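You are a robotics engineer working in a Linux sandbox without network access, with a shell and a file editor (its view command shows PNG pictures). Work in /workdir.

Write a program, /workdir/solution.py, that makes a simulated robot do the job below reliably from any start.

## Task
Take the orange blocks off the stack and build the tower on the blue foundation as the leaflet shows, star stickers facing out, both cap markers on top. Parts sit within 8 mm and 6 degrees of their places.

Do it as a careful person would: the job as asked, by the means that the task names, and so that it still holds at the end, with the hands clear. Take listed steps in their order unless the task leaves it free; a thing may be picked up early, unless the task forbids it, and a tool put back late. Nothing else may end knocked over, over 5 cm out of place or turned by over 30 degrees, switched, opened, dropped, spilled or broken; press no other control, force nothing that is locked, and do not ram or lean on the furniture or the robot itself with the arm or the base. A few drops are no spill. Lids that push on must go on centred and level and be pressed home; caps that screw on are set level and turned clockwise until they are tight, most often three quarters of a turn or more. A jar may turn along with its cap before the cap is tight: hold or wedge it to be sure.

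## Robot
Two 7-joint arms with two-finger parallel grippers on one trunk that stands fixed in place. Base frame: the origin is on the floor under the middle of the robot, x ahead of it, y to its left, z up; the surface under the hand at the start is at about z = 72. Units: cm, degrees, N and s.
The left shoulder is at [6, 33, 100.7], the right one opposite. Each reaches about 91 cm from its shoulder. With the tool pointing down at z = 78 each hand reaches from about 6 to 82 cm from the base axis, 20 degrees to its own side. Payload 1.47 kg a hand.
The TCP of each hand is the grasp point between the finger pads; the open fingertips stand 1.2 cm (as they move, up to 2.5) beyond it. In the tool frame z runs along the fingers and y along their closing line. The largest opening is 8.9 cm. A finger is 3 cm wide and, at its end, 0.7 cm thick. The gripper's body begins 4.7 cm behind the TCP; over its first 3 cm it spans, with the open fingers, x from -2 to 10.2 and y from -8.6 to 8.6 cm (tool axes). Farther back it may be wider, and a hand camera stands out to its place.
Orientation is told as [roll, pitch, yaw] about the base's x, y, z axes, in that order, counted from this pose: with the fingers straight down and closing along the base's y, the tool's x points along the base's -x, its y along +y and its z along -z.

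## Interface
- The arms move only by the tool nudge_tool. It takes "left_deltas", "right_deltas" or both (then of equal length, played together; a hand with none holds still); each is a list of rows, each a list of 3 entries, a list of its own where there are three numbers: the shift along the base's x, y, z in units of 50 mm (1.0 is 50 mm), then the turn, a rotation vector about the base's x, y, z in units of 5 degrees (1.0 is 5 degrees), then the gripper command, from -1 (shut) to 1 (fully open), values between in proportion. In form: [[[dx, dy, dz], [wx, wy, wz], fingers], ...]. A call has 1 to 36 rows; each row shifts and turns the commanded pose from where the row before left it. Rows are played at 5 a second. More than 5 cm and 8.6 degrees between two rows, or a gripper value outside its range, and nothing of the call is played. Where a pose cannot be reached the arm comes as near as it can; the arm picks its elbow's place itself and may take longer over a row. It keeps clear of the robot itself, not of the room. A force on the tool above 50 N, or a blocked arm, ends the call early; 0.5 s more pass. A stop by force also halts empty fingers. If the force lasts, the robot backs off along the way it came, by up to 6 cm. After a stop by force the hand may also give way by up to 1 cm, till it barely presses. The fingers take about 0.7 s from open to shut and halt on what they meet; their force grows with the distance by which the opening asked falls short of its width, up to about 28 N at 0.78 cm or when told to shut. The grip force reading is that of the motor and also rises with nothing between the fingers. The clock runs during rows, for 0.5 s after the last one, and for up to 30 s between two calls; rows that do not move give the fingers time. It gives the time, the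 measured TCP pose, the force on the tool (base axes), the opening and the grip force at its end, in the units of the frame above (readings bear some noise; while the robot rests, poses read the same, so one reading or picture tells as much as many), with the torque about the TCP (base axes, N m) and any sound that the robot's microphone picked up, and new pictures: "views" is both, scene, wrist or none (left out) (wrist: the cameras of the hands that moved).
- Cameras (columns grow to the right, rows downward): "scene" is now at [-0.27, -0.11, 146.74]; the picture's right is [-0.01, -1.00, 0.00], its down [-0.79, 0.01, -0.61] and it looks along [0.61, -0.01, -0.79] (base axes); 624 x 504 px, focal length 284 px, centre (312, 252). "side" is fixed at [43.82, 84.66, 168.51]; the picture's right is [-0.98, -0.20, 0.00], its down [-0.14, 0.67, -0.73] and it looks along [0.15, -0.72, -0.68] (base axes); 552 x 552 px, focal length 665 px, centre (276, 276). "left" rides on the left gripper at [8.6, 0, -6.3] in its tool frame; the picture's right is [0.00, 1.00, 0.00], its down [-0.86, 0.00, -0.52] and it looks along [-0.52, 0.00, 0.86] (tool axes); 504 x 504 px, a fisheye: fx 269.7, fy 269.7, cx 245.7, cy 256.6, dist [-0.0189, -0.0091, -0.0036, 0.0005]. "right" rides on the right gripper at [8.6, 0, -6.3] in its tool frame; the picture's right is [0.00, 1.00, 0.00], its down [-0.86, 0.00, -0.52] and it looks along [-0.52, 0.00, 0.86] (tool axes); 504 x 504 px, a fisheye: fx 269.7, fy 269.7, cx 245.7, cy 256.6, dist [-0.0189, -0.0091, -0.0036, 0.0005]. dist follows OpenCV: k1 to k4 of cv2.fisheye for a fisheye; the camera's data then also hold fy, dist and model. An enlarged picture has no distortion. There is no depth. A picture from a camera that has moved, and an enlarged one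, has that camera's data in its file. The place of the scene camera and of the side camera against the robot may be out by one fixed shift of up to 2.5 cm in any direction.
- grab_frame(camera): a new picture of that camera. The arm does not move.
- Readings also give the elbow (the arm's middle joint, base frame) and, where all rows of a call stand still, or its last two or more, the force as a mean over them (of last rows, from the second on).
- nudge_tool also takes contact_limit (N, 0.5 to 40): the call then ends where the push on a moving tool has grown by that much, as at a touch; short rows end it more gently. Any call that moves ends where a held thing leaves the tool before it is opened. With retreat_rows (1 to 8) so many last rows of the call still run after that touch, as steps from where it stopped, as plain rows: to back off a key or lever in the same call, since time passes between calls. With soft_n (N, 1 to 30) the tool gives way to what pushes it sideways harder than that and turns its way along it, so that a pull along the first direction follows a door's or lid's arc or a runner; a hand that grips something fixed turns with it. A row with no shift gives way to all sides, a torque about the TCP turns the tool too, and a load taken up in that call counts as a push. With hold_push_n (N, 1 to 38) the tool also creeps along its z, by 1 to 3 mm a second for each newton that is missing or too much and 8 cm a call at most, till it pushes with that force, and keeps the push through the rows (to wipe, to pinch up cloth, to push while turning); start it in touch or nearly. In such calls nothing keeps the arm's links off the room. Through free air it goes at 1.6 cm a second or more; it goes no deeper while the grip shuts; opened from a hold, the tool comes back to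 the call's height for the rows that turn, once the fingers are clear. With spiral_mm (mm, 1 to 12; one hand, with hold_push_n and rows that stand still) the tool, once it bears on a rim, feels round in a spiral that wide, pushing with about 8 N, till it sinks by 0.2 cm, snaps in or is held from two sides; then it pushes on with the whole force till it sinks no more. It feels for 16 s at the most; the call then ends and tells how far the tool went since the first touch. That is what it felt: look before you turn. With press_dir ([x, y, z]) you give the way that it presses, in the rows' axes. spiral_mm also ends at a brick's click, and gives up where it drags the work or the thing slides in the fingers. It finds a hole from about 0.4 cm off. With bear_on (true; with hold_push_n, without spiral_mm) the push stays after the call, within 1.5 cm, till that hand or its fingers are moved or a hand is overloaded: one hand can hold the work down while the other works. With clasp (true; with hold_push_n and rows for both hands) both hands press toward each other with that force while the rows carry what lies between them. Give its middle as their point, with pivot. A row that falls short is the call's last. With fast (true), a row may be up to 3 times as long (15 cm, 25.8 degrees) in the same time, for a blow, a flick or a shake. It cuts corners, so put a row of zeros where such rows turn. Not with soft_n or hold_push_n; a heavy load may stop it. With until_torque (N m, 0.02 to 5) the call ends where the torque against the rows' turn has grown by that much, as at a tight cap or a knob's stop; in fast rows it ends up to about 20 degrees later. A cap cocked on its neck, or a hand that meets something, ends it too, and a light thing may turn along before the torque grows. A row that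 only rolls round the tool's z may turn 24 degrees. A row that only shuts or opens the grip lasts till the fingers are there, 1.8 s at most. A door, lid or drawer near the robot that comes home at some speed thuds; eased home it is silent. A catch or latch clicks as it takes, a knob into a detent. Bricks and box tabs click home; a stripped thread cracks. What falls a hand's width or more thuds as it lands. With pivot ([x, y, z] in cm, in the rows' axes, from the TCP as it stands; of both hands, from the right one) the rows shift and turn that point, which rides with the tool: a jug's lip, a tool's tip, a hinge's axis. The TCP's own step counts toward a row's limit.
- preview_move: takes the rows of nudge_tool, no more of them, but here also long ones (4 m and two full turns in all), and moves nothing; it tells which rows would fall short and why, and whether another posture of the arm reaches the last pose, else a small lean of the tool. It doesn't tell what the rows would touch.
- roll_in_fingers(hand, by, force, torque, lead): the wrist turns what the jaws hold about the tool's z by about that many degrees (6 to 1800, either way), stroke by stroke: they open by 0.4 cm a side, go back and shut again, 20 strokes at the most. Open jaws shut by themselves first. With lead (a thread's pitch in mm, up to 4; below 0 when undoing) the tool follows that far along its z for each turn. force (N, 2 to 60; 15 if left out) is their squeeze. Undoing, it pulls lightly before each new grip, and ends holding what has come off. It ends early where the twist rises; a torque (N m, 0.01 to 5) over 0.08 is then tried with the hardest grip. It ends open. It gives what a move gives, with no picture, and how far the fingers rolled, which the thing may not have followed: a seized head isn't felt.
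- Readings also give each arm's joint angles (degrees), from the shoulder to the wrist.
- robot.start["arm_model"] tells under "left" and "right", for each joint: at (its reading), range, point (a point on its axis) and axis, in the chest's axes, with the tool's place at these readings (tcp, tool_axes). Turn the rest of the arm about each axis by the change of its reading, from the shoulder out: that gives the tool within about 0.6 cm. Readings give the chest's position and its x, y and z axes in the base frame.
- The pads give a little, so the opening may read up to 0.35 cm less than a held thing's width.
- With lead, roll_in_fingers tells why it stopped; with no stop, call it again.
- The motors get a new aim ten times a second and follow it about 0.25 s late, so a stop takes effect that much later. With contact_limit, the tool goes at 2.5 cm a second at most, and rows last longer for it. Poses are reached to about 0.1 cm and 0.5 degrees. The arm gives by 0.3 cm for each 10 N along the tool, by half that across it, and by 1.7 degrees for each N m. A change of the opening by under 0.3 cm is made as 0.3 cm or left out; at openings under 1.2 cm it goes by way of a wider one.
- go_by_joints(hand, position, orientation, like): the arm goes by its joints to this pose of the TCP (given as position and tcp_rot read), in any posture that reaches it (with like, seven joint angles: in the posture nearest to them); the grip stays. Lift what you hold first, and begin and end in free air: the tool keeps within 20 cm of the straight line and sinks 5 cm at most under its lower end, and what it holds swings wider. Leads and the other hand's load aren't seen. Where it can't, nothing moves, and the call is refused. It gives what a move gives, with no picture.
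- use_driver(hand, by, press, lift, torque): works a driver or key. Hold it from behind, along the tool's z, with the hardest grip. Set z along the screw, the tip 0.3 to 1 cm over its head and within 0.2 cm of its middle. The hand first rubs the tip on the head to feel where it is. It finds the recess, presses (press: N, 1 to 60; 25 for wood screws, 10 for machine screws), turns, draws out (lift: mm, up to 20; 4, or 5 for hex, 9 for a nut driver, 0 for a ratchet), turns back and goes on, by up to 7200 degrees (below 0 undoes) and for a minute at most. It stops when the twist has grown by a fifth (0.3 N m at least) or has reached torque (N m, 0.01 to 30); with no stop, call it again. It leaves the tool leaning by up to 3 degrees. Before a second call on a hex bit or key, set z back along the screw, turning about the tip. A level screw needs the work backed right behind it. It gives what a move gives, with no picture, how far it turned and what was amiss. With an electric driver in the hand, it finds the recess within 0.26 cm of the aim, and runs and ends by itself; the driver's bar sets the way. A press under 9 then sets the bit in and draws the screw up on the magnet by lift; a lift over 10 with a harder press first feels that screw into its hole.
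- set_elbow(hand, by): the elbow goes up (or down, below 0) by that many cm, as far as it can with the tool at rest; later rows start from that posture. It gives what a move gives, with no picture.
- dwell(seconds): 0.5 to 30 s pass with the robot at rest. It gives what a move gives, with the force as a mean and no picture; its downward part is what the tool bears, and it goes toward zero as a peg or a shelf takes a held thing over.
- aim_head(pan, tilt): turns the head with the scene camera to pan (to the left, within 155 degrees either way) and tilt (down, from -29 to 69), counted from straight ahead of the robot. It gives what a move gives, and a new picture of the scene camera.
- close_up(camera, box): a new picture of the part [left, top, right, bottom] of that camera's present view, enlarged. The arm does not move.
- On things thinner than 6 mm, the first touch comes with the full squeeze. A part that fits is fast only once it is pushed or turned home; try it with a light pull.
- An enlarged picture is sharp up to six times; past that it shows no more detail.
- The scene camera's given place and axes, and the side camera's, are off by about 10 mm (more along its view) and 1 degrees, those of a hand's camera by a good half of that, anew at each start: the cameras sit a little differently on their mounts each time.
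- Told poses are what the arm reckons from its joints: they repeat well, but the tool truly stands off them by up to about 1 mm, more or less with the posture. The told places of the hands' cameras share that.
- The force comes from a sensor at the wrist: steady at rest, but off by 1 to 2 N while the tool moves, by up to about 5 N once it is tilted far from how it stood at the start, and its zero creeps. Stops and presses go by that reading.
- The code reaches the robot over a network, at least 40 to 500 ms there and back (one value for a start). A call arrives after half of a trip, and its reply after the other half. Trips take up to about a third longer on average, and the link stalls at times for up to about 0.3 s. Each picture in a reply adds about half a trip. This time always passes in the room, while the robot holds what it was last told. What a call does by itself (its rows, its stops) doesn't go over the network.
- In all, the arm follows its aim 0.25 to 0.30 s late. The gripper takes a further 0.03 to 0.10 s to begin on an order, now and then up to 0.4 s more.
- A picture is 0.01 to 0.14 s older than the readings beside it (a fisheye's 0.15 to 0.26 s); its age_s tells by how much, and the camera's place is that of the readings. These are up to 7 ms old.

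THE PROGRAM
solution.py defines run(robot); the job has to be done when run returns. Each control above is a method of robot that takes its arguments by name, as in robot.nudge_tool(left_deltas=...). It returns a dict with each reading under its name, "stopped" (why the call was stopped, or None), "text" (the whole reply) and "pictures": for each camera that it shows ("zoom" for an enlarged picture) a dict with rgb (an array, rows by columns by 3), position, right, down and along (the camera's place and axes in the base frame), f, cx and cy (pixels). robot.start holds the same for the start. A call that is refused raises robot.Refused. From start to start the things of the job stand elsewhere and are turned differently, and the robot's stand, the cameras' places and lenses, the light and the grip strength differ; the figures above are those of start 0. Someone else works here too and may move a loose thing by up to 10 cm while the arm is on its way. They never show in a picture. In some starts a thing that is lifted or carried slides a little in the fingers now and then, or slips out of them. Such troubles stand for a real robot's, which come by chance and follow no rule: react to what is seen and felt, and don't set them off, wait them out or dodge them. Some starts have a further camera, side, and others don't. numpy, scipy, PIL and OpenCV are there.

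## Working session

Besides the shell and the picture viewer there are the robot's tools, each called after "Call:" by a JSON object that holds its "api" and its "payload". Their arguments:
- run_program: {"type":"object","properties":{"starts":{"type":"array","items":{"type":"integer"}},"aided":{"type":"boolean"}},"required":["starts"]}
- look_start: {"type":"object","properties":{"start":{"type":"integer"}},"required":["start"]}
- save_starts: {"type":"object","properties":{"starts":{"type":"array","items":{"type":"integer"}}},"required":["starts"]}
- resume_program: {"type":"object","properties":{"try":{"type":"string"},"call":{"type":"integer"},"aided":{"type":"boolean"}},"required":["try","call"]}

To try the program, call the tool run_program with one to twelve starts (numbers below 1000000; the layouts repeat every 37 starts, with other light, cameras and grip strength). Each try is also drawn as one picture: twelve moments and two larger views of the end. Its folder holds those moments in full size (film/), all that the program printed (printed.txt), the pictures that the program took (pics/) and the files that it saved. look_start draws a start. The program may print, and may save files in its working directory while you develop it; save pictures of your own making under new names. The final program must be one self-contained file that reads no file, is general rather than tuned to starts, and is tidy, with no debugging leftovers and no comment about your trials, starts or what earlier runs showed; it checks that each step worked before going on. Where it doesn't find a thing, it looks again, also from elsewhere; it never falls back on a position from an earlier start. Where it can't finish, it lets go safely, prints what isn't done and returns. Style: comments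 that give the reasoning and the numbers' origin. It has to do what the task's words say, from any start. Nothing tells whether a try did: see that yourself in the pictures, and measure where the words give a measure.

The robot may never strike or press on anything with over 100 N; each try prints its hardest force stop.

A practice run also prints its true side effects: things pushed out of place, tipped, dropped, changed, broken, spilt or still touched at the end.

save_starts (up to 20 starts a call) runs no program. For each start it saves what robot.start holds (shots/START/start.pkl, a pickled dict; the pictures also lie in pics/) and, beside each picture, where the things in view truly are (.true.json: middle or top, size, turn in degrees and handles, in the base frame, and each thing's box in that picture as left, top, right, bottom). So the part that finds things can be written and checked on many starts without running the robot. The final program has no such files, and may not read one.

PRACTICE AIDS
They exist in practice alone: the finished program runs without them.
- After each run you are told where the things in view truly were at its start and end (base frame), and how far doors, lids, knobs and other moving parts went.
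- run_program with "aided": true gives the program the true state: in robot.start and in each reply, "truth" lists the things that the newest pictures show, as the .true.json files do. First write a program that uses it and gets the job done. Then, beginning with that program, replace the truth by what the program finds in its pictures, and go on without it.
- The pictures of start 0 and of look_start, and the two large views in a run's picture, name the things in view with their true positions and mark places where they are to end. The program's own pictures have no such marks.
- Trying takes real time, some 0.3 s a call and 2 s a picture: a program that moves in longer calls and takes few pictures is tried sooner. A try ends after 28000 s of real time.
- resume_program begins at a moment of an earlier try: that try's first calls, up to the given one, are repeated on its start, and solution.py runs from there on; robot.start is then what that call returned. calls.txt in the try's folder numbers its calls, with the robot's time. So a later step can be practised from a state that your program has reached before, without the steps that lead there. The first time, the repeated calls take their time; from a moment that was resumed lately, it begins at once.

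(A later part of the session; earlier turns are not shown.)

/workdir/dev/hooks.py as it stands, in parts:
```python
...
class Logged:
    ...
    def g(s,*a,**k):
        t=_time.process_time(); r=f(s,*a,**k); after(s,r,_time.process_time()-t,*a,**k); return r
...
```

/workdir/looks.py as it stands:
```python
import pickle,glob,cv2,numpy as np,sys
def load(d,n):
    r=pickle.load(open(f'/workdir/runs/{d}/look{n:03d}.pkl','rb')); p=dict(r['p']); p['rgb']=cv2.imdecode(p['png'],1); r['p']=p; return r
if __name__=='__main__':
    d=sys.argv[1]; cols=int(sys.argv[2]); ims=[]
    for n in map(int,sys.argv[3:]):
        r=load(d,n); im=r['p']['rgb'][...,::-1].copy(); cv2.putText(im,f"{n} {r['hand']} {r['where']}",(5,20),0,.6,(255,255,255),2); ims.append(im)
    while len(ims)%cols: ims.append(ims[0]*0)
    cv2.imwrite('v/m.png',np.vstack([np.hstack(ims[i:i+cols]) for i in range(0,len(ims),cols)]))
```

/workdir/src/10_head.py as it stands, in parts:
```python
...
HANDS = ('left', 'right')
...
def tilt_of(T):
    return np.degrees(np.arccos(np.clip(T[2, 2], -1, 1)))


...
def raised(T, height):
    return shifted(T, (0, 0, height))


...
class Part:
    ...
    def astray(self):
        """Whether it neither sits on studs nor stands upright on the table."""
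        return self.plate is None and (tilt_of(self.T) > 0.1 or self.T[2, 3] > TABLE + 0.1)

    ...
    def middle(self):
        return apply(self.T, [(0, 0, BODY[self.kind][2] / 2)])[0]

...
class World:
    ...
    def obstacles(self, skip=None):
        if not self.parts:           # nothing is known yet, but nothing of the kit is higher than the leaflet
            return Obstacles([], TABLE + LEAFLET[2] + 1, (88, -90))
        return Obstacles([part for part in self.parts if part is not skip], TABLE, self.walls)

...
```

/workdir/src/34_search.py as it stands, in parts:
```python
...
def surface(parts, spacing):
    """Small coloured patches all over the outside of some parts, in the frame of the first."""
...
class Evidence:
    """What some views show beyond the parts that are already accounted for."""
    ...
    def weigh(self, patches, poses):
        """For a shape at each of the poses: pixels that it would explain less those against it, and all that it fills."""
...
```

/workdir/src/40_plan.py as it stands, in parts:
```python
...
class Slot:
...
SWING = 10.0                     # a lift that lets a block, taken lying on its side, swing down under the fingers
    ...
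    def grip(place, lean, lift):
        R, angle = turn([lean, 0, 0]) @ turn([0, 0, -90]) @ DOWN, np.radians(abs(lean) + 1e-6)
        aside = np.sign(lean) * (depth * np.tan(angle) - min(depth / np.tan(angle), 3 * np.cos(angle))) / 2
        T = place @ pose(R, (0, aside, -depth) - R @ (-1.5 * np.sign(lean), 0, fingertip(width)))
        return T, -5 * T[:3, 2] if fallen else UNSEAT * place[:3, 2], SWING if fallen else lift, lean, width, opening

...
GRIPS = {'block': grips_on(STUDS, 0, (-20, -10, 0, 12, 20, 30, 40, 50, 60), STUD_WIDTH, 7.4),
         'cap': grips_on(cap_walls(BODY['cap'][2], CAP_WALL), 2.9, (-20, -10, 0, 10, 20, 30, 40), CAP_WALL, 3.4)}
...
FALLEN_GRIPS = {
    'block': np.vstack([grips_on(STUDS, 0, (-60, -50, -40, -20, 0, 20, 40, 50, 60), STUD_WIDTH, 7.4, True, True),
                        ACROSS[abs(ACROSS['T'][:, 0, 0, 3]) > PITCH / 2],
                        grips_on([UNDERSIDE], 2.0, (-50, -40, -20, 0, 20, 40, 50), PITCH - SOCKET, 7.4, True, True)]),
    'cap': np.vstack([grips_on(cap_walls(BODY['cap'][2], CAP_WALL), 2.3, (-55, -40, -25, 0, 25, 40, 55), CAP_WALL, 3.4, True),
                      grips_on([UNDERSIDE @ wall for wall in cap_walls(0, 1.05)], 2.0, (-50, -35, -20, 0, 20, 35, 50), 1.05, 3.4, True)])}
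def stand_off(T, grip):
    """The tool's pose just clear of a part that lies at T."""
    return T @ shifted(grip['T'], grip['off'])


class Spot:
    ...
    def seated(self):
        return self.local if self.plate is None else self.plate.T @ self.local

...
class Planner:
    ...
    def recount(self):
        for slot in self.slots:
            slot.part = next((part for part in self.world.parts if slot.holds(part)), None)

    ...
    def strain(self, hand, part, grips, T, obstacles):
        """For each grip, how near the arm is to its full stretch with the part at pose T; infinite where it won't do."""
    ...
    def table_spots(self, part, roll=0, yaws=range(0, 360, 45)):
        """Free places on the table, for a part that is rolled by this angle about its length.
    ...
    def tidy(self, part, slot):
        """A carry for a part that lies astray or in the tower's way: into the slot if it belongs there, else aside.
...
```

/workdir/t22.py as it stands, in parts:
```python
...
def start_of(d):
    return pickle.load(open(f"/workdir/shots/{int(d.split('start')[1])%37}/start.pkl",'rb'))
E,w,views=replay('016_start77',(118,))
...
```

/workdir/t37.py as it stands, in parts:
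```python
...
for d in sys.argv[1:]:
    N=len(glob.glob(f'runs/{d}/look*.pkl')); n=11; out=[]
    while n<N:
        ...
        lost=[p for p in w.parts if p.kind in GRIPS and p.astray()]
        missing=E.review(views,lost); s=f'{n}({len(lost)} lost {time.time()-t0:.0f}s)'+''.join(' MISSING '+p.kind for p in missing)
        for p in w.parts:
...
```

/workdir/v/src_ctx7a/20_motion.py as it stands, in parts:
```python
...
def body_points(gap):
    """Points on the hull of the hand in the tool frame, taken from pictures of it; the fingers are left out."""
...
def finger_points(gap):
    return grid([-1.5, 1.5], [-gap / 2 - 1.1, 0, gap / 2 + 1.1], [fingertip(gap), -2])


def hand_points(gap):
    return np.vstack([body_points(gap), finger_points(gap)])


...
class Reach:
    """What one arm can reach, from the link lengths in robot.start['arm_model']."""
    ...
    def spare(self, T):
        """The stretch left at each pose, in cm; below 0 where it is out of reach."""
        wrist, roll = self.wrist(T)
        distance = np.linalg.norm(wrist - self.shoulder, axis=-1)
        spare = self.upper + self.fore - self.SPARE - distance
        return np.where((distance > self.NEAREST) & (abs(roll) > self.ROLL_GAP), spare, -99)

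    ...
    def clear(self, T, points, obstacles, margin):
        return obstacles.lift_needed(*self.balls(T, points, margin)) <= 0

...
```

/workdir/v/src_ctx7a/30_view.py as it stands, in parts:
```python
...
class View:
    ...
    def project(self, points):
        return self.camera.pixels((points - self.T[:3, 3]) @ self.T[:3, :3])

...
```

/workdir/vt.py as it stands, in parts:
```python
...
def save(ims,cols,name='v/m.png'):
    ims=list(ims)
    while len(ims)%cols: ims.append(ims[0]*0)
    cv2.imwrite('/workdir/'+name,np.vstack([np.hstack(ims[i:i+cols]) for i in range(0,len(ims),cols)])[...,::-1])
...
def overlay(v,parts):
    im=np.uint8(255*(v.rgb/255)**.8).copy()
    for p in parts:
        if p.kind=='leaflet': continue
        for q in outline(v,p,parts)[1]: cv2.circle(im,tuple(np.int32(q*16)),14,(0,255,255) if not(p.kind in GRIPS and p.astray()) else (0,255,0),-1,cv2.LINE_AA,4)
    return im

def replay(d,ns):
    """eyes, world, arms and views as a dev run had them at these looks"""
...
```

Call:
{"api": "run_program", "payload": {"starts": [98,99,100,101,102,103,104,105,106,107,108,109], "aided": true}}

```text
start 98: the program ran to its end; ended at 651 s after 256 calls; force stops 0; side effects: none; picture: runs/018_start98/film.png
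truly, at the start (base frame, cm): foundation plate middle [59.8, -20.4, 74.8], turned 72.0 degrees; practice block middle [46.6, 26.3, 91.5], turned -87.0 degrees; practice block middle [67.2, 27.3, 91.5], turned -87.0 degrees; practice block middle [46.1, 36.6, 91.5], turned -87.0 degrees; practice block middle [66.7, 37.6, 91.5], turned -87.0 degrees; practice block middle [46.6, 26.3, 81.3], turned -87.0 degrees; practice block middle [67.2, 27.3, 81.3], turned -87.0 degrees; practice block middle [46.1, 36.6, 81.3], turned -87.0 degrees; practice block middle [66.7, 37.6, 81.3], turned -87.0 degrees; starred practice block middle [47.1, 16.0, 81.3], turned -87.0 degrees; starred practice block middle [67.7, 17.0, 81.3], turned -87.0 degrees; cap marker middle [50.8, -59.7, 76.7], turned 5.0 degrees; cap marker middle [71.1, -54.3, 76.7], turned -108.0 degrees
truly, at the end (base frame, cm): foundation plate middle [59.8, -20.4, 74.8], turned 72.0 degrees; practice block middle [44.1, -7.5, 77.0], turned 160.0 degrees; practice block middle [64.5, -5.7, 81.3], turned -108.0 degrees; practice block middle [58.2, -25.2, 81.3], turned -108.0 degrees; practice block middle [61.3, -15.4, 81.3], turned -108.0 degrees; practice block middle [54.9, -35.0, 81.3], turned -108.0 degrees; practice block middle [68.0, -12.3, 91.5], turned 162.0 degrees; practice block middle [61.5, -31.7, 91.5], turned 162.0 degrees; practice block middle [58.1, -8.9, 91.5], turned 162.0 degrees; starred practice block middle [47.1, 16.1, 81.3], turned -88.0 degrees; starred practice block middle [67.7, 17.0, 81.3], turned -87.0 degrees; cap marker middle [50.8, -59.7, 76.7], turned 5.0 degrees; cap marker middle [71.1, -54.3, 76.7], turned -108.0 degrees
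SABOTAGE block at [47.3 12.  92.5] share 0.28
Looking again, as sabotage.
Not done: step 4, block 2; step 5, back starred block; step 5, front starred block; step 6, back cap; step 6, front cap.
done t 649 real 1040 looks 94
verdict [0.09, 0.15, 0.11, 0.16, 0.17, 0.1, 0.12, 10.26, 44.13, 41.2, 50.36, 48.8] [False, False]

start 99: the program ran to its end; ended at 1120 s after 475 calls; force stops 0; side effects: none; picture: runs/018_start99/film.png
truly, at the start (base frame, cm): foundation plate middle [73.7, -7.5, 74.8], turned 176.0 degrees; practice block middle [53.4, 26.3, 91.5], turned -84.0 degrees; practice block middle [73.9, 28.5, 91.5], turned -84.0 degrees; practice block middle [52.3, 36.5, 91.5], turned -84.0 degrees; practice block middle [72.8, 38.7, 91.5], turned -84.0 degrees; practice block middle [53.4, 26.3, 81.3], turned -84.0 degrees; practice block middle [73.9, 28.5, 81.3], turned -84.0 degrees; practice block middle [52.3, 36.5, 81.3], turned -84.0 degrees; practice block middle [72.8, 38.7, 81.3], turned -84.0 degrees; starred practice block middle [54.5, 16.0, 81.3], turned -84.0 degrees; starred practice block middle [75.0, 18.2, 81.3], turned -84.0 degrees; cap marker middle [63.0, -63.1, 76.7], turned -4.0 degrees; cap marker middle [59.3, -29.9, 76.7], turned -178.0 degrees
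truly, at the end (base frame, cm): foundation plate middle [73.7, -7.5, 74.8], turned 176.0 degrees; practice block middle [88.9, -8.5, 81.3], turned 176.0 degrees; practice block middle [58.1, -6.5, 81.3], turned 176.0 degrees; practice block middle [68.3, -7.3, 81.3], turned 177.0 degrees; practice block middle [78.6, -7.9, 81.3], turned 177.0 degrees; practice block middle [83.9, -3.0, 91.5], turned -93.0 degrees; practice block middle [63.4, -1.6, 91.5], turned -93.0 degrees; practice block middle [83.2, -13.2, 91.5], turned -94.0 degrees; practice block middle [62.7, -12.2, 91.5], turned -94.0 degrees; starred practice block middle [73.1, -12.6, 101.7], turned -94.0 degrees; starred practice block middle [73.8, -2.1, 101.7], turned 87.0 degrees; cap marker middle [68.7, -1.9, 110.2], turned 86.0 degrees; cap marker middle [78.3, -13.0, 110.2], turned 177.0 degrees
SABOTAGE block at [69.5 24.4 89.8] share 0.29
Looking again, as sabotage.
SABOTAGE cap at [ 67.1 -26.7  80.1] share 0.41
Looking again, as sabotage.
The tower stands as the leaflet shows.
done t 1119 real 1818 looks 174
verdict [0.21, 0.31, 0.25, 0.23, 0.39, 0.44, 0.46, 0.45, 0.37, 0.25, 0.26, 0.2] [True, True]

start 100: the program ran to its end; ended at 1104 s after 484 calls; force stops 0; side effects: none; picture: runs/018_start100/film.png
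truly, at the start (base frame, cm): foundation plate middle [60.4, -5.9, 74.8], turned 176.0 degrees; practice block middle [44.1, 36.0, 91.5], turned -84.0 degrees; practice block middle [64.6, 38.1, 91.5], turned -84.0 degrees; practice block middle [43.0, 46.3, 91.5], turned -84.0 degrees; practice block middle [63.6, 48.4, 91.5], turned -84.0 degrees; practice block middle [44.1, 36.0, 81.3], turned -84.0 degrees; practice block middle [64.6, 38.1, 81.3], turned -84.0 degrees; practice block middle [43.0, 46.3, 81.3], turned -84.0 degrees; practice block middle [63.6, 48.4, 81.3], turned -84.0 degrees; starred practice block middle [45.1, 25.8, 81.3], turned -84.0 degrees; starred practice block middle [65.7, 27.9, 81.3], turned -84.0 degrees; cap marker middle [56.8, -29.3, 76.7], turned 4.0 degrees; cap marker middle [53.2, -48.6, 76.7], turned -149.0 degrees
truly, at the end (base frame, cm): foundation plate middle [60.4, -5.9, 74.8], turned 176.0 degrees; practice block middle [65.5, -6.2, 81.3], turned 176.0 degrees; practice block middle [75.9, -7.1, 81.3], turned -4.0 degrees; practice block middle [55.2, -5.6, 81.3], turned 175.0 degrees; practice block middle [45.1, -4.6, 81.3], turned 176.0 degrees; practice block middle [50.7, 0.0, 91.5], turned -94.0 degrees; practice block middle [70.9, -1.5, 91.5], turned -94.0 degrees; practice block middle [49.7, -10.1, 91.5], turned -94.0 degrees; practice block middle [70.3, -11.9, 91.5], turned -94.0 degrees; starred practice block middle [59.9, -11.1, 101.7], turned -94.0 degrees; starred practice block middle [60.8, -0.7, 101.7], turned 86.0 degrees; cap marker middle [55.6, -0.3, 110.2], turned 86.0 degrees; cap marker middle [65.1, -11.4, 110.2], turned -94.0 degrees
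SABOTAGE block at [72.2 15.6 90. ] share 0.43
Looking again, as sabotage.
Looking again, as a block slipped out of the left hand.
SABOTAGE cap at [ 57.5 -28.2  92.8] share 0.36
Looking again, as sabotage.
The tower stands as the leaflet shows.
done t 1103 real 1821 looks 180
verdict [0.25, 0.1, 0.09, 0.16, 0.23, 0.14, 0.23, 0.15, 0.09, 0.16, 0.15, 0.13] [True, True]

start 101: the program ran to its end; ended at 1179 s after 519 calls; force stops 0; side effects: none; picture: runs/018_start101/film.png
truly, at the start (base frame, cm): foundation plate middle [59.5, 4.5, 74.8], turned -15.0 degrees; practice block middle [51.8, 41.9, 91.5], turned -81.0 degrees; practice block middle [72.2, 45.2, 91.5], turned -81.0 degrees; practice block middle [50.2, 52.1, 91.5], turned -81.0 degrees; practice block middle [70.6, 55.4, 91.5], turned -81.0 degrees; practice block middle [51.8, 41.9, 81.3], turned -81.0 degrees; practice block middle [72.2, 45.2, 81.3], turned -81.0 degrees; practice block middle [50.2, 52.1, 81.3], turned -81.0 degrees; practice block middle [70.6, 55.4, 81.3], turned -81.0 degrees; starred practice block middle [53.5, 31.7, 81.3], turned -81.0 degrees; starred practice block middle [73.9, 35.0, 81.3], turned -81.0 degrees; cap marker middle [58.3, -20.2, 76.7], turned -118.0 degrees; cap marker middle [46.0, -47.0, 76.7], turned 133.0 degrees
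truly, at the end (base frame, cm): foundation plate middle [59.5, 4.5, 74.8], turned -15.0 degrees; practice block middle [74.5, 0.6, 81.3], turned 165.0 degrees; practice block middle [64.6, 3.2, 81.3], turned 165.0 degrees; practice block middle [54.5, 5.6, 81.3], turned 165.0 degrees; practice block middle [44.6, 8.3, 81.3], turned 165.0 degrees; practice block middle [50.8, 11.7, 91.5], turned -104.0 degrees; practice block middle [70.6, 7.0, 91.5], turned -105.0 degrees; practice block middle [67.9, -3.1, 91.5], turned -105.0 degrees; practice block middle [48.0, 1.8, 91.5], turned -105.0 degrees; starred practice block middle [58.0, -0.7, 101.7], turned -105.0 degrees; starred practice block middle [60.7, 9.5, 101.7], turned 76.0 degrees; cap marker middle [55.9, 10.8, 110.2], turned -15.0 degrees; cap marker middle [63.2, -1.8, 110.2], turned 165.0 degrees
SABOTAGE block at [ 54.8  19.1 100.5] share 0.49
Looking again, as sabotage.
SABOTAGE cap at [ 57.8 -19.3  91.5] share 0.26
Looking again, as sabotage.
Looking again, as the cap has been moved.
The tower stands as the leaflet shows.
done t 1178 real 1904 looks 192
verdict [0.21, 0.24, 0.14, 0.13, 0.45, 0.27, 0.45, 0.23, 0.14, 0.29, 0.11, 0.12] [True, True]

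start 102: the program ran to its end; ended at 3076 s after 1271 calls; force stops 0; side effects: none; picture: runs/018_start102/film.png
truly, at the start (base frame, cm): foundation plate middle [55.4, -13.6, 74.8], turned -12.0 degrees; practice block middle [51.7, 32.8, 91.5], turned -87.0 degrees; practice block middle [72.3, 34.0, 91.5], turned -87.0 degrees; practice block middle [51.1, 43.1, 91.5], turned -87.0 degrees; practice block middle [71.7, 44.3, 91.5], turned -87.0 degrees; practice block middle [51.7, 32.8, 81.3], turned -87.0 degrees; practice block middle [72.3, 34.0, 81.3], turned -87.0 degrees; practice block middle [51.1, 43.1, 81.3], turned -87.0 degrees; practice block middle [71.7, 44.3, 81.3], turned -87.0 degrees; starred practice block middle [52.2, 22.5, 81.3], turned -87.0 degrees; starred practice block middle [72.9, 23.7, 81.3], turned -87.0 degrees; cap marker middle [56.0, -56.0, 76.7], turned -30.0 degrees; cap marker middle [44.2, -40.1, 76.7], turned 5.0 degrees
truly, at the end (base frame, cm): foundation plate middle [55.4, -13.6, 74.8], turned -12.0 degrees; practice block middle [70.5, -16.7, 81.3], turned 168.0 degrees; practice block middle [60.4, -14.7, 81.3], turned 168.0 degrees; practice block middle [50.3, -12.5, 81.3], turned 168.0 degrees; practice block middle [40.1, -10.4, 81.3], turned 168.0 degrees; practice block middle [66.3, -10.5, 91.5], turned -101.0 degrees; practice block middle [46.1, -6.2, 91.5], turned -102.0 degrees; practice block middle [64.3, -20.8, 91.5], turned -102.0 degrees; practice block middle [44.0, -16.7, 91.5], turned -102.0 degrees; starred practice block middle [56.2, -8.5, 101.7], turned 79.0 degrees; starred practice block middle [54.1, -18.9, 101.7], turned -101.0 degrees; cap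 marker middle [56.0, -56.0, 76.7], turned -30.0 degrees; cap marker middle [33.9, -41.8, 76.3], turned -115.0 degrees
es.
Looking again, as the left arm cannot change its posture.
Looking again, as the left arm cannot change its posture.
Looking again, as the left arm cannot change its posture.
Looking again, as the left arm cannot change its posture.
Looking again, as the left arm cannot change its posture.
Looking again, as the left arm cannot change its posture.
Looking again, as the left arm cannot change its posture.
Looking again, as the left arm cannot change its posture.
Looking again, as the left arm cannot change its posture.
Not done: step 6, back cap; step 6, front cap.
done t 3075 real 4711 looks 466
verdict [0.19, 0.09, 0.07, 0.12, 0.37, 0.32, 0.33, 0.12, 0.28, 0.35, 51.39, 47.88] [True, True]

start 103: the program ran to its end; ended at 273 s after 117 calls; force stops 0; side effects: none; picture: runs/018_start103/film.png
truly, at the start (base frame, cm): foundation plate middle [52.5, -4.6, 74.8], turned -175.0 degrees; practice block middle [49.3, 29.7, 91.5], turned -79.0 degrees; practice block middle [69.5, 33.8, 91.5], turned -79.0 degrees; practice block middle [47.2, 39.8, 91.5], turned -79.0 degrees; practice block middle [67.5, 43.9, 91.5], turned -79.0 degrees; practice block middle [49.3, 29.7, 81.3], turned -79.0 degrees; practice block middle [69.5, 33.8, 81.3], turned -79.0 degrees; practice block middle [47.2, 39.8, 81.3], turned -79.0 degrees; practice block middle [67.5, 43.9, 81.3], turned -79.0 degrees; starred practice block middle [51.3, 19.6, 81.3], turned -79.0 degrees; starred practice block middle [71.5, 23.6, 81.3], turned -79.0 degrees; cap marker middle [43.1, -36.7, 76.7], turned 173.0 degrees; cap marker middle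 [57.2, -31.5, 76.7], turned 172.0 degrees
truly, at the end (base frame, cm): foundation plate middle [52.5, -4.6, 74.8], turned -175.0 degrees; practice block middle [37.2, -6.0, 81.3], turned -175.0 degrees; practice block middle [66.4, 9.4, 80.2], turned -85.0 degrees; practice block middle [47.4, -5.2, 81.3], turned -175.0 degrees; practice block middle [67.5, 43.9, 91.5], turned -79.0 degrees; practice block middle [49.2, 29.9, 81.3], turned -79.0 degrees; practice block middle [69.5, 33.8, 81.3], turned -79.0 degrees; practice block middle [47.2, 39.9, 81.3], turned -79.0 degrees; practice block middle [67.5, 43.9, 81.3], turned -79.0 degrees; starred practice block middle [51.2, 19.8, 81.3], turned -79.0 degrees; starred practice block middle [71.5, 23.9, 81.3], turned -79.0 degrees; cap marker middle [43.1, -36.7, 76.7], turned 173.0 degrees; cap marker middle [57.2, -31.5, 76.7], turned 172.0 degrees
SABOTAGE block at [65.7 12.3 90.3] share 0.47
Looking again, as sabotage.
Not done: step 2, block 1; step 2, block 2; step 3, block 1; step 3, block 2; step 4, block 1; step 4, block 2; step 5, back starred block; step 5, front starre
done t 273 real 572 looks 44
verdict [12.79, 10.28, 0.16, 0.12, 19.19, 12.51, 14.46, 12.56, 35.96, 28.11, 40.29, 47.24] [False, False]

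start 104: the program ran to its end; ended at 715 s after 282 calls; force stops 0; side effects: none; picture: runs/018_start104/film.png
truly, at the start (base frame, cm): foundation plate middle [55.5, -14.3, 74.8], turned 169.0 degrees; practice block middle [49.2, 34.5, 91.5], turned -89.0 degrees; practice block middle [69.9, 35.0, 91.5], turned -89.0 degrees; practice block middle [49.0, 44.9, 91.5], turned -89.0 degrees; practice block middle [69.6, 45.3, 91.5], turned -89.0 degrees; practice block middle [49.2, 34.5, 81.3], turned -89.0 degrees; practice block middle [69.9, 35.0, 81.3], turned -89.0 degrees; practice block middle [49.0, 44.9, 81.3], turned -89.0 degrees; practice block middle [69.6, 45.3, 81.3], turned -89.0 degrees; starred practice block middle [49.4, 24.2, 81.3], turned -89.0 degrees; starred practice block middle [70.1, 24.7, 81.3], turned -89.0 degrees; cap marker middle [43.8, -46.4, 76.7], turned -61.0 degrees; cap marker middle [58.8, -41.5, 76.7], turned 145.0 degrees
truly, at the end (base frame, cm): foundation plate middle [55.5, -14.3, 74.8], turned 169.0 degrees; practice block middle [50.6, -13.3, 81.3], turned 170.0 degrees; practice block middle [70.9, -17.0, 81.3], turned 169.0 degrees; practice block middle [43.5, 9.2, 78.2], turned 88.0 degrees; practice block middle [60.8, -15.2, 81.3], turned 170.0 degrees; practice block middle [40.5, -11.5, 81.3], turned 170.0 degrees; practice block middle [66.5, -11.2, 91.5], turned -101.0 degrees; practice block middle [46.3, -7.3, 91.5], turned -101.0 degrees; practice block middle [44.4, -17.3, 91.5], turned -100.0 degrees; starred practice block middle [49.5, 24.5, 81.3], turned -88.0 degrees; starred practice block middle [70.1, 24.7, 81.3], turned -89.0 degrees; cap marker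 middle [43.8, -46.4, 76.7], turned -61.0 degrees; cap marker middle [58.8, -41.5, 76.7], turned 145.0 degrees
Looking again, as a block slipped out of the left hand.
SABOTAGE block at [53.7 17.  96.4] share 0.48
Looking again, as sabotage.
Not done: step 4, block 2; step 5, back starred block; step 5, front starred block; step 6, back cap; step 6, front cap.
done t 713 real 1169 looks 106
verdict [0.23, 0.16, 0.26, 0.34, 0.09, 0.11, 0.1, 10.29, 40.07, 48.65, 47.83, 39.72] [False, False]

start 105: the program ran to its end; ended at 1080 s after 458 calls; force stops 0; side effects: none; picture: runs/018_start105/film.png
truly, at the start (base frame, cm): foundation plate middle [64.5, -6.9, 74.8], turned 178.0 degrees; practice block middle [44.7, 36.2, 91.5], turned -77.0 degrees; practice block middle [64.8, 40.7, 91.5], turned -77.0 degrees; practice block middle [42.4, 46.3, 91.5], turned -77.0 degrees; practice block middle [62.6, 50.8, 91.5], turned -77.0 degrees; practice block middle [44.7, 36.2, 81.3], turned -77.0 degrees; practice block middle [64.8, 40.7, 81.3], turned -77.0 degrees; practice block middle [42.4, 46.3, 81.3], turned -77.0 degrees; practice block middle [62.6, 50.8, 81.3], turned -77.0 degrees; starred practice block middle [46.9, 26.2, 81.3], turned -77.0 degrees; starred practice block middle [67.1, 30.7, 81.3], turned -77.0 degrees; cap marker middle [31.5, -14.6, 76.7], turned 37.0 degrees; cap marker middle [42.5, -40.9, 76.7], turned -93.0 degrees
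truly, at the end (base frame, cm): foundation plate middle [64.5, -6.9, 74.8], turned 178.0 degrees; practice block middle [69.8, -7.1, 81.3], turned 178.0 degrees; practice block middle [80.0, -7.4, 81.3], turned 178.0 degrees; practice block middle [59.3, -6.7, 81.3], turned 178.0 degrees; practice block middle [49.0, -6.4, 81.3], turned 178.0 degrees; practice block middle [74.8, -2.0, 91.5], turned -93.0 degrees; practice block middle [54.3, -1.2, 91.5], turned -92.0 degrees; practice block middle [74.4, -12.4, 91.5], turned -93.0 degrees; practice block middle [53.8, -11.5, 91.5], turned -93.0 degrees; starred practice block middle [64.1, -12.0, 101.7], turned -92.0 degrees; starred practice block middle [64.5, -1.9, 101.7], turned 88.0 degrees; cap marker middle [59.5, -1.5, 110.2], turned -3.0 degrees; cap marker middle [69.4, -12.2, 110.2], turned -2.0 degrees
SABOTAGE block at [52.  14.4 90.3] share 0.59
Looking again, as sabotage.
SABOTAGE cap at [ 34.6 -13.1  92.5] share 0.28
Looking again, as sabotage.
The tower stands as the leaflet shows.
done t 1078 real 1704 looks 168
verdict [0.09, 0.08, 0.16, 0.09, 0.22, 0.21, 0.3, 0.22, 0.24, 0.23, 0.13, 0.12] [True, True]

start 106: the program ran to its end; ended at 659 s after 310 calls; force stops 0; side effects: none; picture: runs/018_start106/film.png
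truly, at the start (base frame, cm): foundation plate middle [59.6, -15.8, 74.8], turned 21.0 degrees; practice block middle [46.4, 25.9, 91.5], turned -78.0 degrees; practice block middle [66.6, 30.2, 91.5], turned -78.0 degrees; practice block middle [44.3, 35.9, 91.5], turned -78.0 degrees; practice block middle [64.5, 40.3, 91.5], turned -78.0 degrees; practice block middle [46.4, 25.9, 81.3], turned -78.0 degrees; practice block middle [66.6, 30.2, 81.3], turned -78.0 degrees; practice block middle [44.3, 35.9, 81.3], turned -78.0 degrees; practice block middle [64.5, 40.3, 81.3], turned -78.0 degrees; starred practice block middle [48.6, 15.8, 81.3], turned -78.0 degrees; starred practice block middle [68.8, 20.1, 81.3], turned -78.0 degrees; cap marker middle [45.5, -44.8, 76.7], turned 129.0 degrees; cap marker middle [63.7, -46.8, 76.7], turned 156.0 degrees
truly, at the end (base frame, cm): foundation plate middle [59.6, -15.8, 74.8], turned 21.0 degrees; practice block middle [74.0, -10.0, 81.3], turned -159.0 degrees; practice block middle [64.5, -14.0, 81.3], turned -159.0 degrees; practice block middle [54.9, -17.7, 81.3], turned -158.0 degrees; practice block middle [45.4, -21.3, 81.3], turned -158.0 degrees; practice block middle [71.1, -16.8, 91.5], turned -68.0 degrees; practice block middle [51.8, -24.2, 91.5], turned -69.0 degrees; practice block middle [48.1, -14.7, 91.5], turned -68.0 degrees; practice block middle [67.3, -7.3, 91.5], turned -69.0 degrees; starred practice block middle [50.7, -0.5, 77.2], turned -68.0 degrees; starred practice block middle [61.5, -20.7, 101.7], turned -69.0 degrees; cap marker middle [45.5, -44.8, 76.7], turned 129.0 degrees; cap marker middle [63.7, -46.8, 76.7], turned 156.0 degrees
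SABOTAGE block at [50.7  5.9 88.2] share 0.31
Looking again, as sabotage.
Not done: step 5, front starred block; step 6, back cap; step 6, front cap.
done t 659 real 1219 looks 116
verdict [0.27, 0.11, 0.13, 0.23, 0.13, 0.11, 0.09, 0.07, 0.12, 10.41, 43.84, 46.97] [False, True]

start 107: the program ran to its end; ended at 458 s after 196 calls; force stops 0; side effects: none; picture: runs/018_start107/film.png
truly, at the start (base frame, cm): foundation plate middle [66.9, -17.5, 74.8], turned -180.0 degrees; practice block middle [46.0, 19.6, 91.5], turned -81.0 degrees; practice block middle [66.4, 22.7, 91.5], turned -81.0 degrees; practice block middle [44.5, 29.9, 91.5], turned -81.0 degrees; practice block middle [64.9, 32.9, 91.5], turned -81.0 degrees; practice block middle [46.0, 19.6, 81.3], turned -81.0 degrees; practice block middle [66.4, 22.7, 81.3], turned -81.0 degrees; practice block middle [44.5, 29.9, 81.3], turned -81.0 degrees; practice block middle [64.9, 32.9, 81.3], turned -81.0 degrees; starred practice block middle [47.5, 9.4, 81.3], turned -81.0 degrees; starred practice block middle [67.9, 12.5, 81.3], turned -81.0 degrees; cap marker middle [36.8, -35.8, 76.7], turned 22.0 degrees; cap marker middle [59.2, -39.1, 76.7], turned 150.0 degrees
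truly, at the end (base frame, cm): foundation plate middle [66.9, -17.5, 74.8], turned -180.0 degrees; practice block middle [82.5, -17.6, 81.3], turned -180.0 degrees; practice block middle [66.0, 15.5, 94.0], turned -107.0 degrees; practice block middle [72.1, -17.3, 81.3], turned -180.0 degrees; practice block middle [61.7, -17.7, 81.3], turned -180.0 degrees; practice block middle [46.0, 19.7, 81.3], turned -81.0 degrees; practice block middle [66.4, 22.7, 81.3], turned -81.0 degrees; practice block middle [51.5, -17.7, 81.3], turned -180.0 degrees; practice block middle [56.4, -22.8, 91.5], turned -90.0 degrees; starred practice block middle [47.5, 9.4, 81.3], turned -81.0 degrees; starred practice block middle [67.9, 12.5, 81.3], turned -81.0 degrees; cap marker middle [36.8, -35.8, 76.7], turned 22.0 degrees; cap marker middle [59.2, -39.1, 76.7], turned 150.0 degrees
SABOTAGE block at [66.3 13.3 90.3] share 0.18
Looking again, as sabotage.
Not done: step 3, block 1; step 4, block 1; step 4, block 2; step 5, back starred block; step 5, front starred block; step 6, back cap; step 6, front cap.
done t 457 real 849 looks 72
verdict [0.19, 0.21, 0.21, 0.21, 12.6, 0.25, 12.47, 10.45, 40.68, 32.2, 39.56, 43.02] [False, False]

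start 108: the program ran to its end; ended at 2411 s after 982 calls; force stops 0; side effects: none; picture: runs/018_start108/film.png
truly, at the start (base frame, cm): foundation plate middle [48.7, -14.5, 74.8], turned -167.0 degrees; practice block middle [44.4, 22.1, 91.5], turned -80.0 degrees; practice block middle [64.6, 25.4, 91.5], turned -79.0 degrees; practice block middle [42.1, 32.4, 91.5], turned -81.0 degrees; practice block middle [62.3, 35.7, 91.5], turned -81.0 degrees; practice block middle [44.1, 22.0, 81.3], turned -80.0 degrees; practice block middle [64.5, 25.5, 81.3], turned -80.0 degrees; practice block middle [42.4, 32.3, 81.3], turned -81.0 degrees; practice block middle [62.5, 35.8, 81.3], turned -81.0 degrees; starred practice block middle [45.9, 11.9, 81.3], turned -80.0 degrees; starred practice block middle [66.3, 15.3, 81.3], turned -80.0 degrees; cap marker middle [58.5, -49.8, 76.7], turned -118.0 degrees; cap marker middle [63.7, -37.4, 76.7], turned 86.0 degrees; stack plate middle [54.3, 23.9, 74.8], turned -80.0 degrees
truly, at the end (base frame, cm): foundation plate middle [48.7, -14.5, 74.8], turned -167.0 degrees; practice block middle [63.9, -11.0, 81.3], turned -167.0 degrees; practice block middle [53.8, -13.5, 81.3], turned -168.0 degrees; practice block middle [43.7, -15.7, 81.3], turned -167.0 degrees; practice block middle [33.6, -18.1, 81.3], turned -167.0 degrees; practice block middle [59.8, -17.2, 91.5], turned -77.0 degrees; practice block middle [39.7, -21.8, 91.5], turned -77.0 degrees; practice block middle [37.6, -11.7, 91.5], turned -77.0 degrees; practice block middle [57.6, -7.1, 91.5], turned -77.0 degrees; starred practice block middle [49.9, -19.4, 101.7], turned -77.0 degrees; starred practice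 block middle [47.4, -9.5, 101.7], turned 103.0 degrees; cap marker middle [42.5, -10.5, 110.2], turned 12.0 degrees; cap marker middle [54.8, -18.4, 110.2], turned 103.0 degrees
d.
Looking again, as the grip on a block failed.
Looking again, as the grip on a block failed.
Looking again, as the grip on a block failed.
Looking again, as the grip on a block failed.
Looking again, as the grip on a block failed.
Looking again, as the grip on a block failed.
Looking again, as the grip on a block failed.
Looking again, as the grip on a block failed.
Looking again, as the grip on a block failed.
Looking again, as the grip on a cap failed.
SABOTAGE cap at [ 60.  -40.1  87. ] share 0.18
Looking again, as sabotage.
The tower stands as the leaflet shows.
done t 2410 real 3618 looks 372
verdict [0.16, 0.19, 0.07, 0.14, 0.11, 0.14, 0.09, 0.15, 0.13, 0.15, 0.13, 0.17] [True, True]

start 109: the program ran to its end; ended at 3410 s after 1285 calls; force stops 0; side effects: none; picture: runs/018_start109/film.png
truly, at the start (base frame, cm): foundation plate middle [52.6, -3.7, 74.8], turned -23.0 degrees; practice block middle [50.8, 36.0, 91.5], turned -93.0 degrees; practice block middle [71.4, 35.0, 91.5], turned -93.0 degrees; practice block middle [51.3, 46.3, 91.5], turned -93.0 degrees; practice block middle [71.9, 45.4, 91.5], turned -93.0 degrees; practice block middle [50.8, 36.0, 81.3], turned -93.0 degrees; practice block middle [71.4, 35.0, 81.3], turned -93.0 degrees; practice block middle [51.3, 46.3, 81.3], turned -93.0 degrees; practice block middle [71.9, 45.4, 81.3], turned -93.0 degrees; starred practice block middle [50.3, 25.7, 81.3], turned -93.0 degrees; starred practice block middle [70.9, 24.7, 81.3], turned -93.0 degrees; cap marker middle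 [38.8, -35.8, 76.7], turned 132.0 degrees; cap marker middle [56.5, -30.3, 76.7], turned 142.0 degrees
truly, at the end (base frame, cm): foundation plate middle [52.6, -3.7, 74.8], turned -23.0 degrees; practice block middle [66.9, -9.6, 81.3], turned 157.0 degrees; practice block middle [57.3, -5.7, 81.3], turned 158.0 degrees; practice block middle [47.7, -1.7, 81.3], turned 158.0 degrees; practice block middle [38.3, 2.4, 81.3], turned 158.0 degrees; practice block middle [45.1, 5.1, 91.5], turned -112.0 degrees; practice block middle [63.9, -2.8, 91.5], turned -113.0 degrees; practice block middle [41.1, -4.6, 91.5], turned -113.0 degrees; practice block middle [59.8, -12.5, 91.5], turned -113.0 degrees; starred practice block middle [54.4, 1.2, 101.7], turned 68.0 degrees; starred practice block middle [50.5, -8.7, 101.7], turned -112.0 degrees; cap marker middle [24.0, -40.1, 76.7], turned 131.0 degrees; cap marker middle [55.5, -10.5, 110.2], turned 157.0 degrees
change its posture.
Looking again, as the grip on a cap failed.
Looking again, as the grip on a cap failed.
Looking again, as the grip on a cap failed.
Looking again, as the grip on a cap failed.
Looking again, as the left arm was stopped: stopped in row 7 (left hand): the arm was blocked (arm near the other arm); the commanded pose is now the measured o
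Looking again, as the grip on a cap failed.
Looking again, as the grip on a cap failed.
Looking again, as the grip on a cap failed.
Looking again, as the left arm cannot change its posture.
Not done: step 6, back cap.
done t 3410 real 5469 looks 480
verdict [0.11, 0.17, 0.07, 0.17, 0.07, 0.27, 0.19, 0.28, 0.27, 0.28, 14.68, 0.2] [True, True]
```

```bash
cd /workdir; for s in 98 103 104 106 107; do echo == $s; grep -A14 SABO runs/018_start$s/out.txt | grep -v "confirm\|touch\|grip ok" | cut -c1-150 | head -9; done
cat > t38.py <<'E'
from vt import *
ims=[]
for a in sys.argv[1:]:
    d,n=a.split(':'); N=len(glob.glob(f'runs/{d}/look*.pkl')); n=int(n) if n else N-9
    E,w,views=replay(d,range(n,min(n+10,N+1))); p=[p for p in w.parts if p.kind in GRIPS and p.astray()][0]
    ev=Evidence(views,[q for q in w.parts if q is not p]); 
    vis=[Evidence([v],[q for q in w.parts if q is not p]).weigh(surface([p],2),p.T[None])[1][0] for v in views]
    for k in np.argsort(vis)[::-1][:2]:
        v=views[k]; c=np.clip(np.int32(v.project(p.middle()[None])[0]),130,374); im=overlay(v,[p])
        ims.append(cv2.resize(im[c[1]-130:c[1]+130,c[0]-130:c[0]+130],(400,400),interpolation=cv2.INTER_CUBIC))
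save(ims,4)
E
python3 t38.py 018_start{98,103,104,106,107}:
```

```text
== 98
SABOTAGE block at [47.3 12.  92.5] share 0.28
Looking again, as sabotage.
   [22] review, missing [] 19.7s
       foundation [ 59.6 -20.3  72. ] err -0.15 0.08 -0.05 yaw -0.2 tilt 0/0 on None  
       block [38.2 -5.4 77.1] err 0.04 -0.07 0.12 yaw 0.1 tilt 89/90 on None astray [77. 54. 55.]
t=134 call 56 next: left block [67.1 27.2 85.2] lean 0 w 5.3 tip 0 -> step 2, block 1 2.8s
t=193 call 73 next: left block [66.6 37.5 85.2] lean 20 w 5.3 tip 0 -> step 2, block 2 1.2s
== 103
SABOTAGE block at [65.7 12.3 90.3] share 0.47
Looking again, as sabotage.
   [34] review, missing [] 23.1s
       foundation [52.6 -4.7 72. ] err 0.06 -0.07 -0.05 yaw -0.4 tilt 0/0 on None  
       block [65.2 14.6 76.9] err 0.02 -0.05 -0.00 yaw 6.0 tilt 59/58 on None astray [58.  9.  8.]
next: nothing 6.9s
   [44] review, missing [] 11.4s
       foundation [52.6 -4.7 72. ] err 0.06 -0.07 -0.05 yaw -0.4 tilt 0/0 on None  
       block [65.2 14.6 77. ] err 0.03 -0.09 0.09 yaw 5.9 tilt 58/58 on None astray [58.  9.  8.]
== 104
SABOTAGE block at [53.7 17.  96.4] share 0.48
Looking again, as sabotage.
   [40] review, missing [] 23.7s
       foundation [ 55.5 -14.2  72. ] err 0.01 0.13 -0.05 yaw 0.4 tilt 0/0 on None  
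       block [43.3  4.9 82.9] err -0.01 0.04 0.06 yaw -0.3 tilt 137/137 on None astray [  3. 166.  65.]
t=268 call 104 next: left block [69.4 45.5 85.2] lean 12 w 5.3 tip 0 -> step 2, block 3 0.8s
t=336 call 122 next: left block [48.9 34.7 85.2] lean 0 w 5.3 tip 0 -> step 2, block 2 0.6s
== 106
SABOTAGE block at [50.7  5.9 88.2] share 0.31
Looking again, as sabotage.
   [100] review, missing [] 24.5s
       foundation [ 59.5 -15.6  72. ] err -0.09 0.16 -0.05 yaw 0.5 tilt 0/0 on None  
       block [48.2  5.6 77.2] err -0.09 0.23 0.14 yaw 0.1 tilt 89/88 on None astray [88. 17. 18.]
t=550 call 266 next: left block* [68.6 20.3 75. ] lean 40 w 5.3 tip 0 -> step 5, back starred block 0.8s
next: nothing 0.5s
   [116] review, missing [] 11.3s
       foundation [ 59.5 -15.6  72. ] err -0.09 0.16 -0.05 yaw 0.5 tilt 0/0 on None  
== 107
SABOTAGE block at [66.3 13.3 90.3] share 0.18
Looking again, as sabotage.
   [34] review, missing [] 23.7s
       foundation [ 66.9 -17.5  72. ] err -0.04 -0.04 -0.05 yaw 0.1 tilt 0/0 on None  
       block [66.  15.3 98. ] err -0.02 -0.16 -2.39 yaw -0.3 tilt 180/0 BIG on None astray [-178.   27.    0.]
t=208 call 93 next: left block [64.9 32.7 85.2] lean 20 w 5.3 tip 0 -> step 2, block 3 0.5s
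t=274 call 111 next: left block [44.7 29.6 75. ] lean 0 w 5.3 tip 0 -> step 2, block 4 0.7s
```

View /workdir/v/m.png

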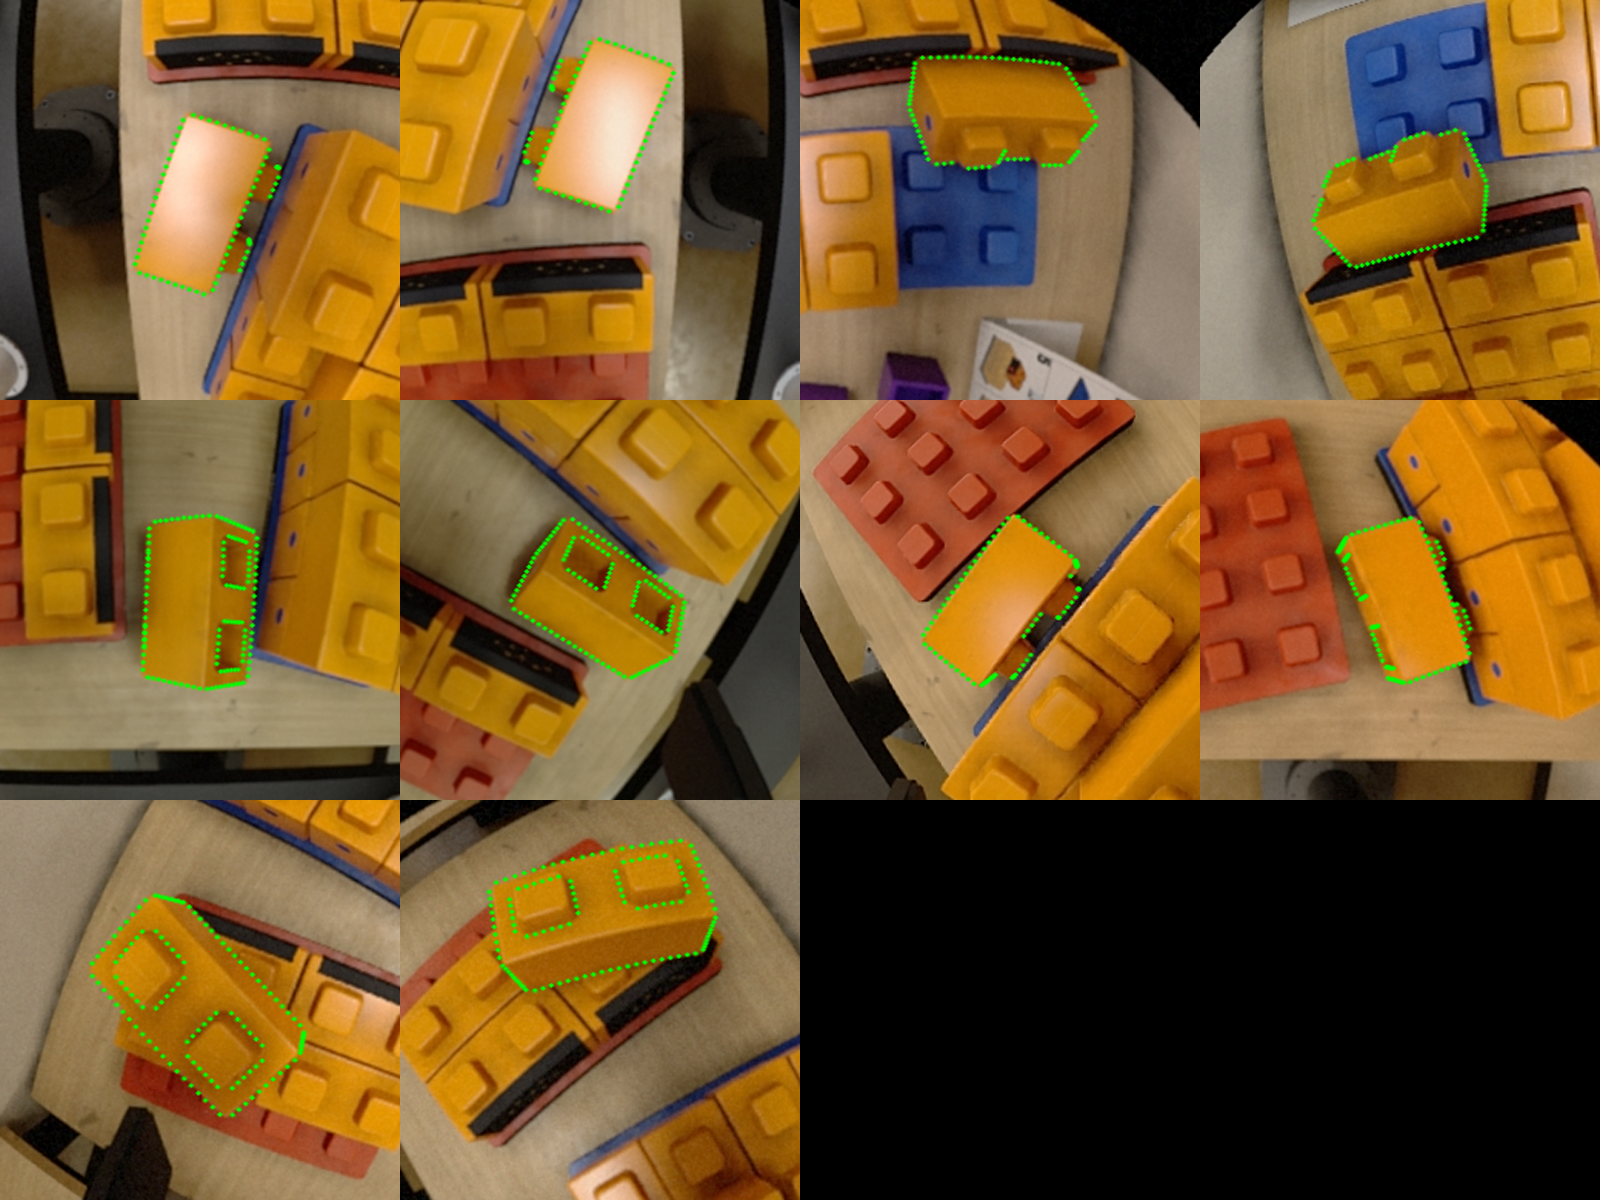

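```bash
cd /workdir && cat > t39.py <<'E'
"""why is there no plan for a stray: t39.py RUN:look"""
from vt import *
import collections
for a in sys.argv[1:]:
    d,n=a.split(':'); N=len(glob.glob(f'runs/{d}/look*.pkl')); n=int(n) if n else N
    E,w,views=replay(d,(n,)); st=pickle.load(open(f"shots/{int(d.split('start')[1])%37}/start.pkl",'rb')); P=Planner(w,{h:Reach(st,h) for h in HANDS}); P.recount()
    p=[p for p in w.parts if p.kind in GRIPS and p.astray()][0]; o=w.obstacles(p); G=FALLEN_GRIPS[p.kind][:,0]
    print(a,p.kind,p.middle(),'top faces',p.T[:3,2],'x',p.T[:3,0],'table spots',len(P.table_spots(p)),len(P.table_spots(p,90)))
    for h in HANDS:
        R=P.reach[h]; tools=p.T@G['T']; off=stand_off(p.T,G); over=raised(tools,SWING)
        t=[tools[:,2,2]<-.3,R.spare(tools)>=0,R.spare(off)>=0,R.spare(over)>=0,R.clear(tools,body_points(7.4),o,.8),R.clear(tools,finger_points(7.4),o,.1),R.clear(off,hand_points(7.4),o,.1)]
        ok=np.isfinite(P.strain(h,p,G,p.T,o)); print('  ',h,np.cumprod(t,0).sum(1),[(int(g['lean']),round(g['width'],1)) for g in G[ok]])
    t0=time.time(); c=P.tidy(p,next(s for s in P.slots if not s.part)); print('  ->',c and (c.hand,c.grip['lean'],c.grip['width'],c.spot.seated()[:3,3],tilt_of(c.spot.seated())),f'{time.time()-t0:.0f}s')
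E
python3 t39.py 018_start98:23 018_start98: 018_start103: 018_start104:41 018_start104: 018_start106:101 018_start106:
```

```text
018_start98:23 block [42.96 -7.14 77.11] top faces [ 0.94 -0.34  0.01] x [0.34 0.94 0.01] table spots 0 0
   left [22  6  6  6  5  5  5] [(-50, np.float64(4.3)), (-40, np.float64(4.3)), (-20, np.float64(4.3)), (40, np.float64(4.3)), (50, np.float64(4.3))]
   right [22 20 16 16 12 12 12] [(-60, np.float64(5.3)), (-60, np.float64(5.3)), (-50, np.float64(5.3)), (-50, np.float64(5.3)), (-40, np.float64(5.3)), (60, np.float64(5.3)), (60, np.float64(5.3)), (-50, np.float64(4.3)), (-40, np.float64(4.3)), (-20, np.float64(4.3)), (40, np.float64(4.3)), (50, np.float64(4.3))]
  -> None 0s
018_start98: block [42.96 -7.13 77.03] top faces [ 0.94 -0.34  0.01] x [0.34 0.94 0.01] table spots 0 0
   left [22  6  6  6  5  5  5] [(-50, np.float64(4.3)), (-40, np.float64(4.3)), (-20, np.float64(4.3)), (40, np.float64(4.3)), (50, np.float64(4.3))]
   right [22 20 16 16  5  5  5] [(-50, np.float64(4.3)), (-40, np.float64(4.3)), (-20, np.float64(4.3)), (40, np.float64(4.3)), (50, np.float64(4.3))]
  -> None 0s
018_start103: block [66.18 10.39 79.55] top faces [ 0.19 -0.83  0.52] x [ 0.98  0.19 -0.06] table spots 0 0
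   left [26 12 10 10  4  4  4] [(-60, np.float64(5.3)), (-50, np.float64(5.3)), (50, np.float64(5.3)), (60, np.float64(5.3))]
   right [26 12 12 12  9  9  9] [(-60, np.float64(5.3)), (-50, np.float64(5.3)), (-40, np.float64(5.3)), (-20, np.float64(5.3)), (0, np.float64(5.3)), (20, np.float64(5.3)), (40, np.float64(5.3)), (50, np.float64(5.3)), (60, np.float64(5.3))]
  -> None 0s
018_start104:41 block [43.44  8.39 79.17] top faces [ 0.04  0.68 -0.73] x [-1.    0.04 -0.01] table spots 6 1
   left [10 10 10 10  9  9  9] [(-50, np.float64(4.3)), (-40, np.float64(4.3)), (-20, np.float64(4.3)), (0, np.float64(4.3)), (0, np.float64(4.3)), (20, np.float64(4.3)), (20, np.float64(4.3)), (40, np.float64(4.3)), (50, np.float64(4.3))]
   right [10 10 10 10  9  9  9] [(-50, np.float64(4.3)), (-40, np.float64(4.3)), (-20, np.float64(4.3)), (0, np.float64(4.3)), (0, np.float64(4.3)), (20, np.float64(4.3)), (20, np.float64(4.3)), (40, np.float64(4.3)), (50, np.float64(4.3))]
  -> None 0s
018_start104: block [43.44  8.34 79.08] top faces [ 0.04  0.68 -0.73] x [-1.    0.04 -0.01] table spots 6 1
   left [10 10 10 10  1  1  1] [(-50, np.float64(4.3))]
   right [10 10 10 10  1  1  1] [(-50, np.float64(4.3))]
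  -> None 0s
018_start106:101 block [50.14  0.89 77.32] top faces [ 0.38 -0.93  0.02] x [0.93 0.38 0.  ] table spots 0 0
   left [22  8  6  6  2  2  2] [(-50, np.float64(4.3)), (-40, np.float64(4.3))]
   right [22 20 20 20  2  2  2] [(-50, np.float64(4.3)), (-40, np.float64(4.3))]
  -> None 0s
018_start106: block [50.14  0.89 77.32] top faces [ 0.38 -0.93  0.02] x [0.93 0.38 0.  ] table spots 0 0
   left [22  8  6  6  2  2  2] [(-50, np.float64(4.3)), (-40, np.float64(4.3))]
   right [22 20 20 20  2  2  2] [(-50, np.float64(4.3)), (-40, np.float64(4.3))]
  -> None 0s
```

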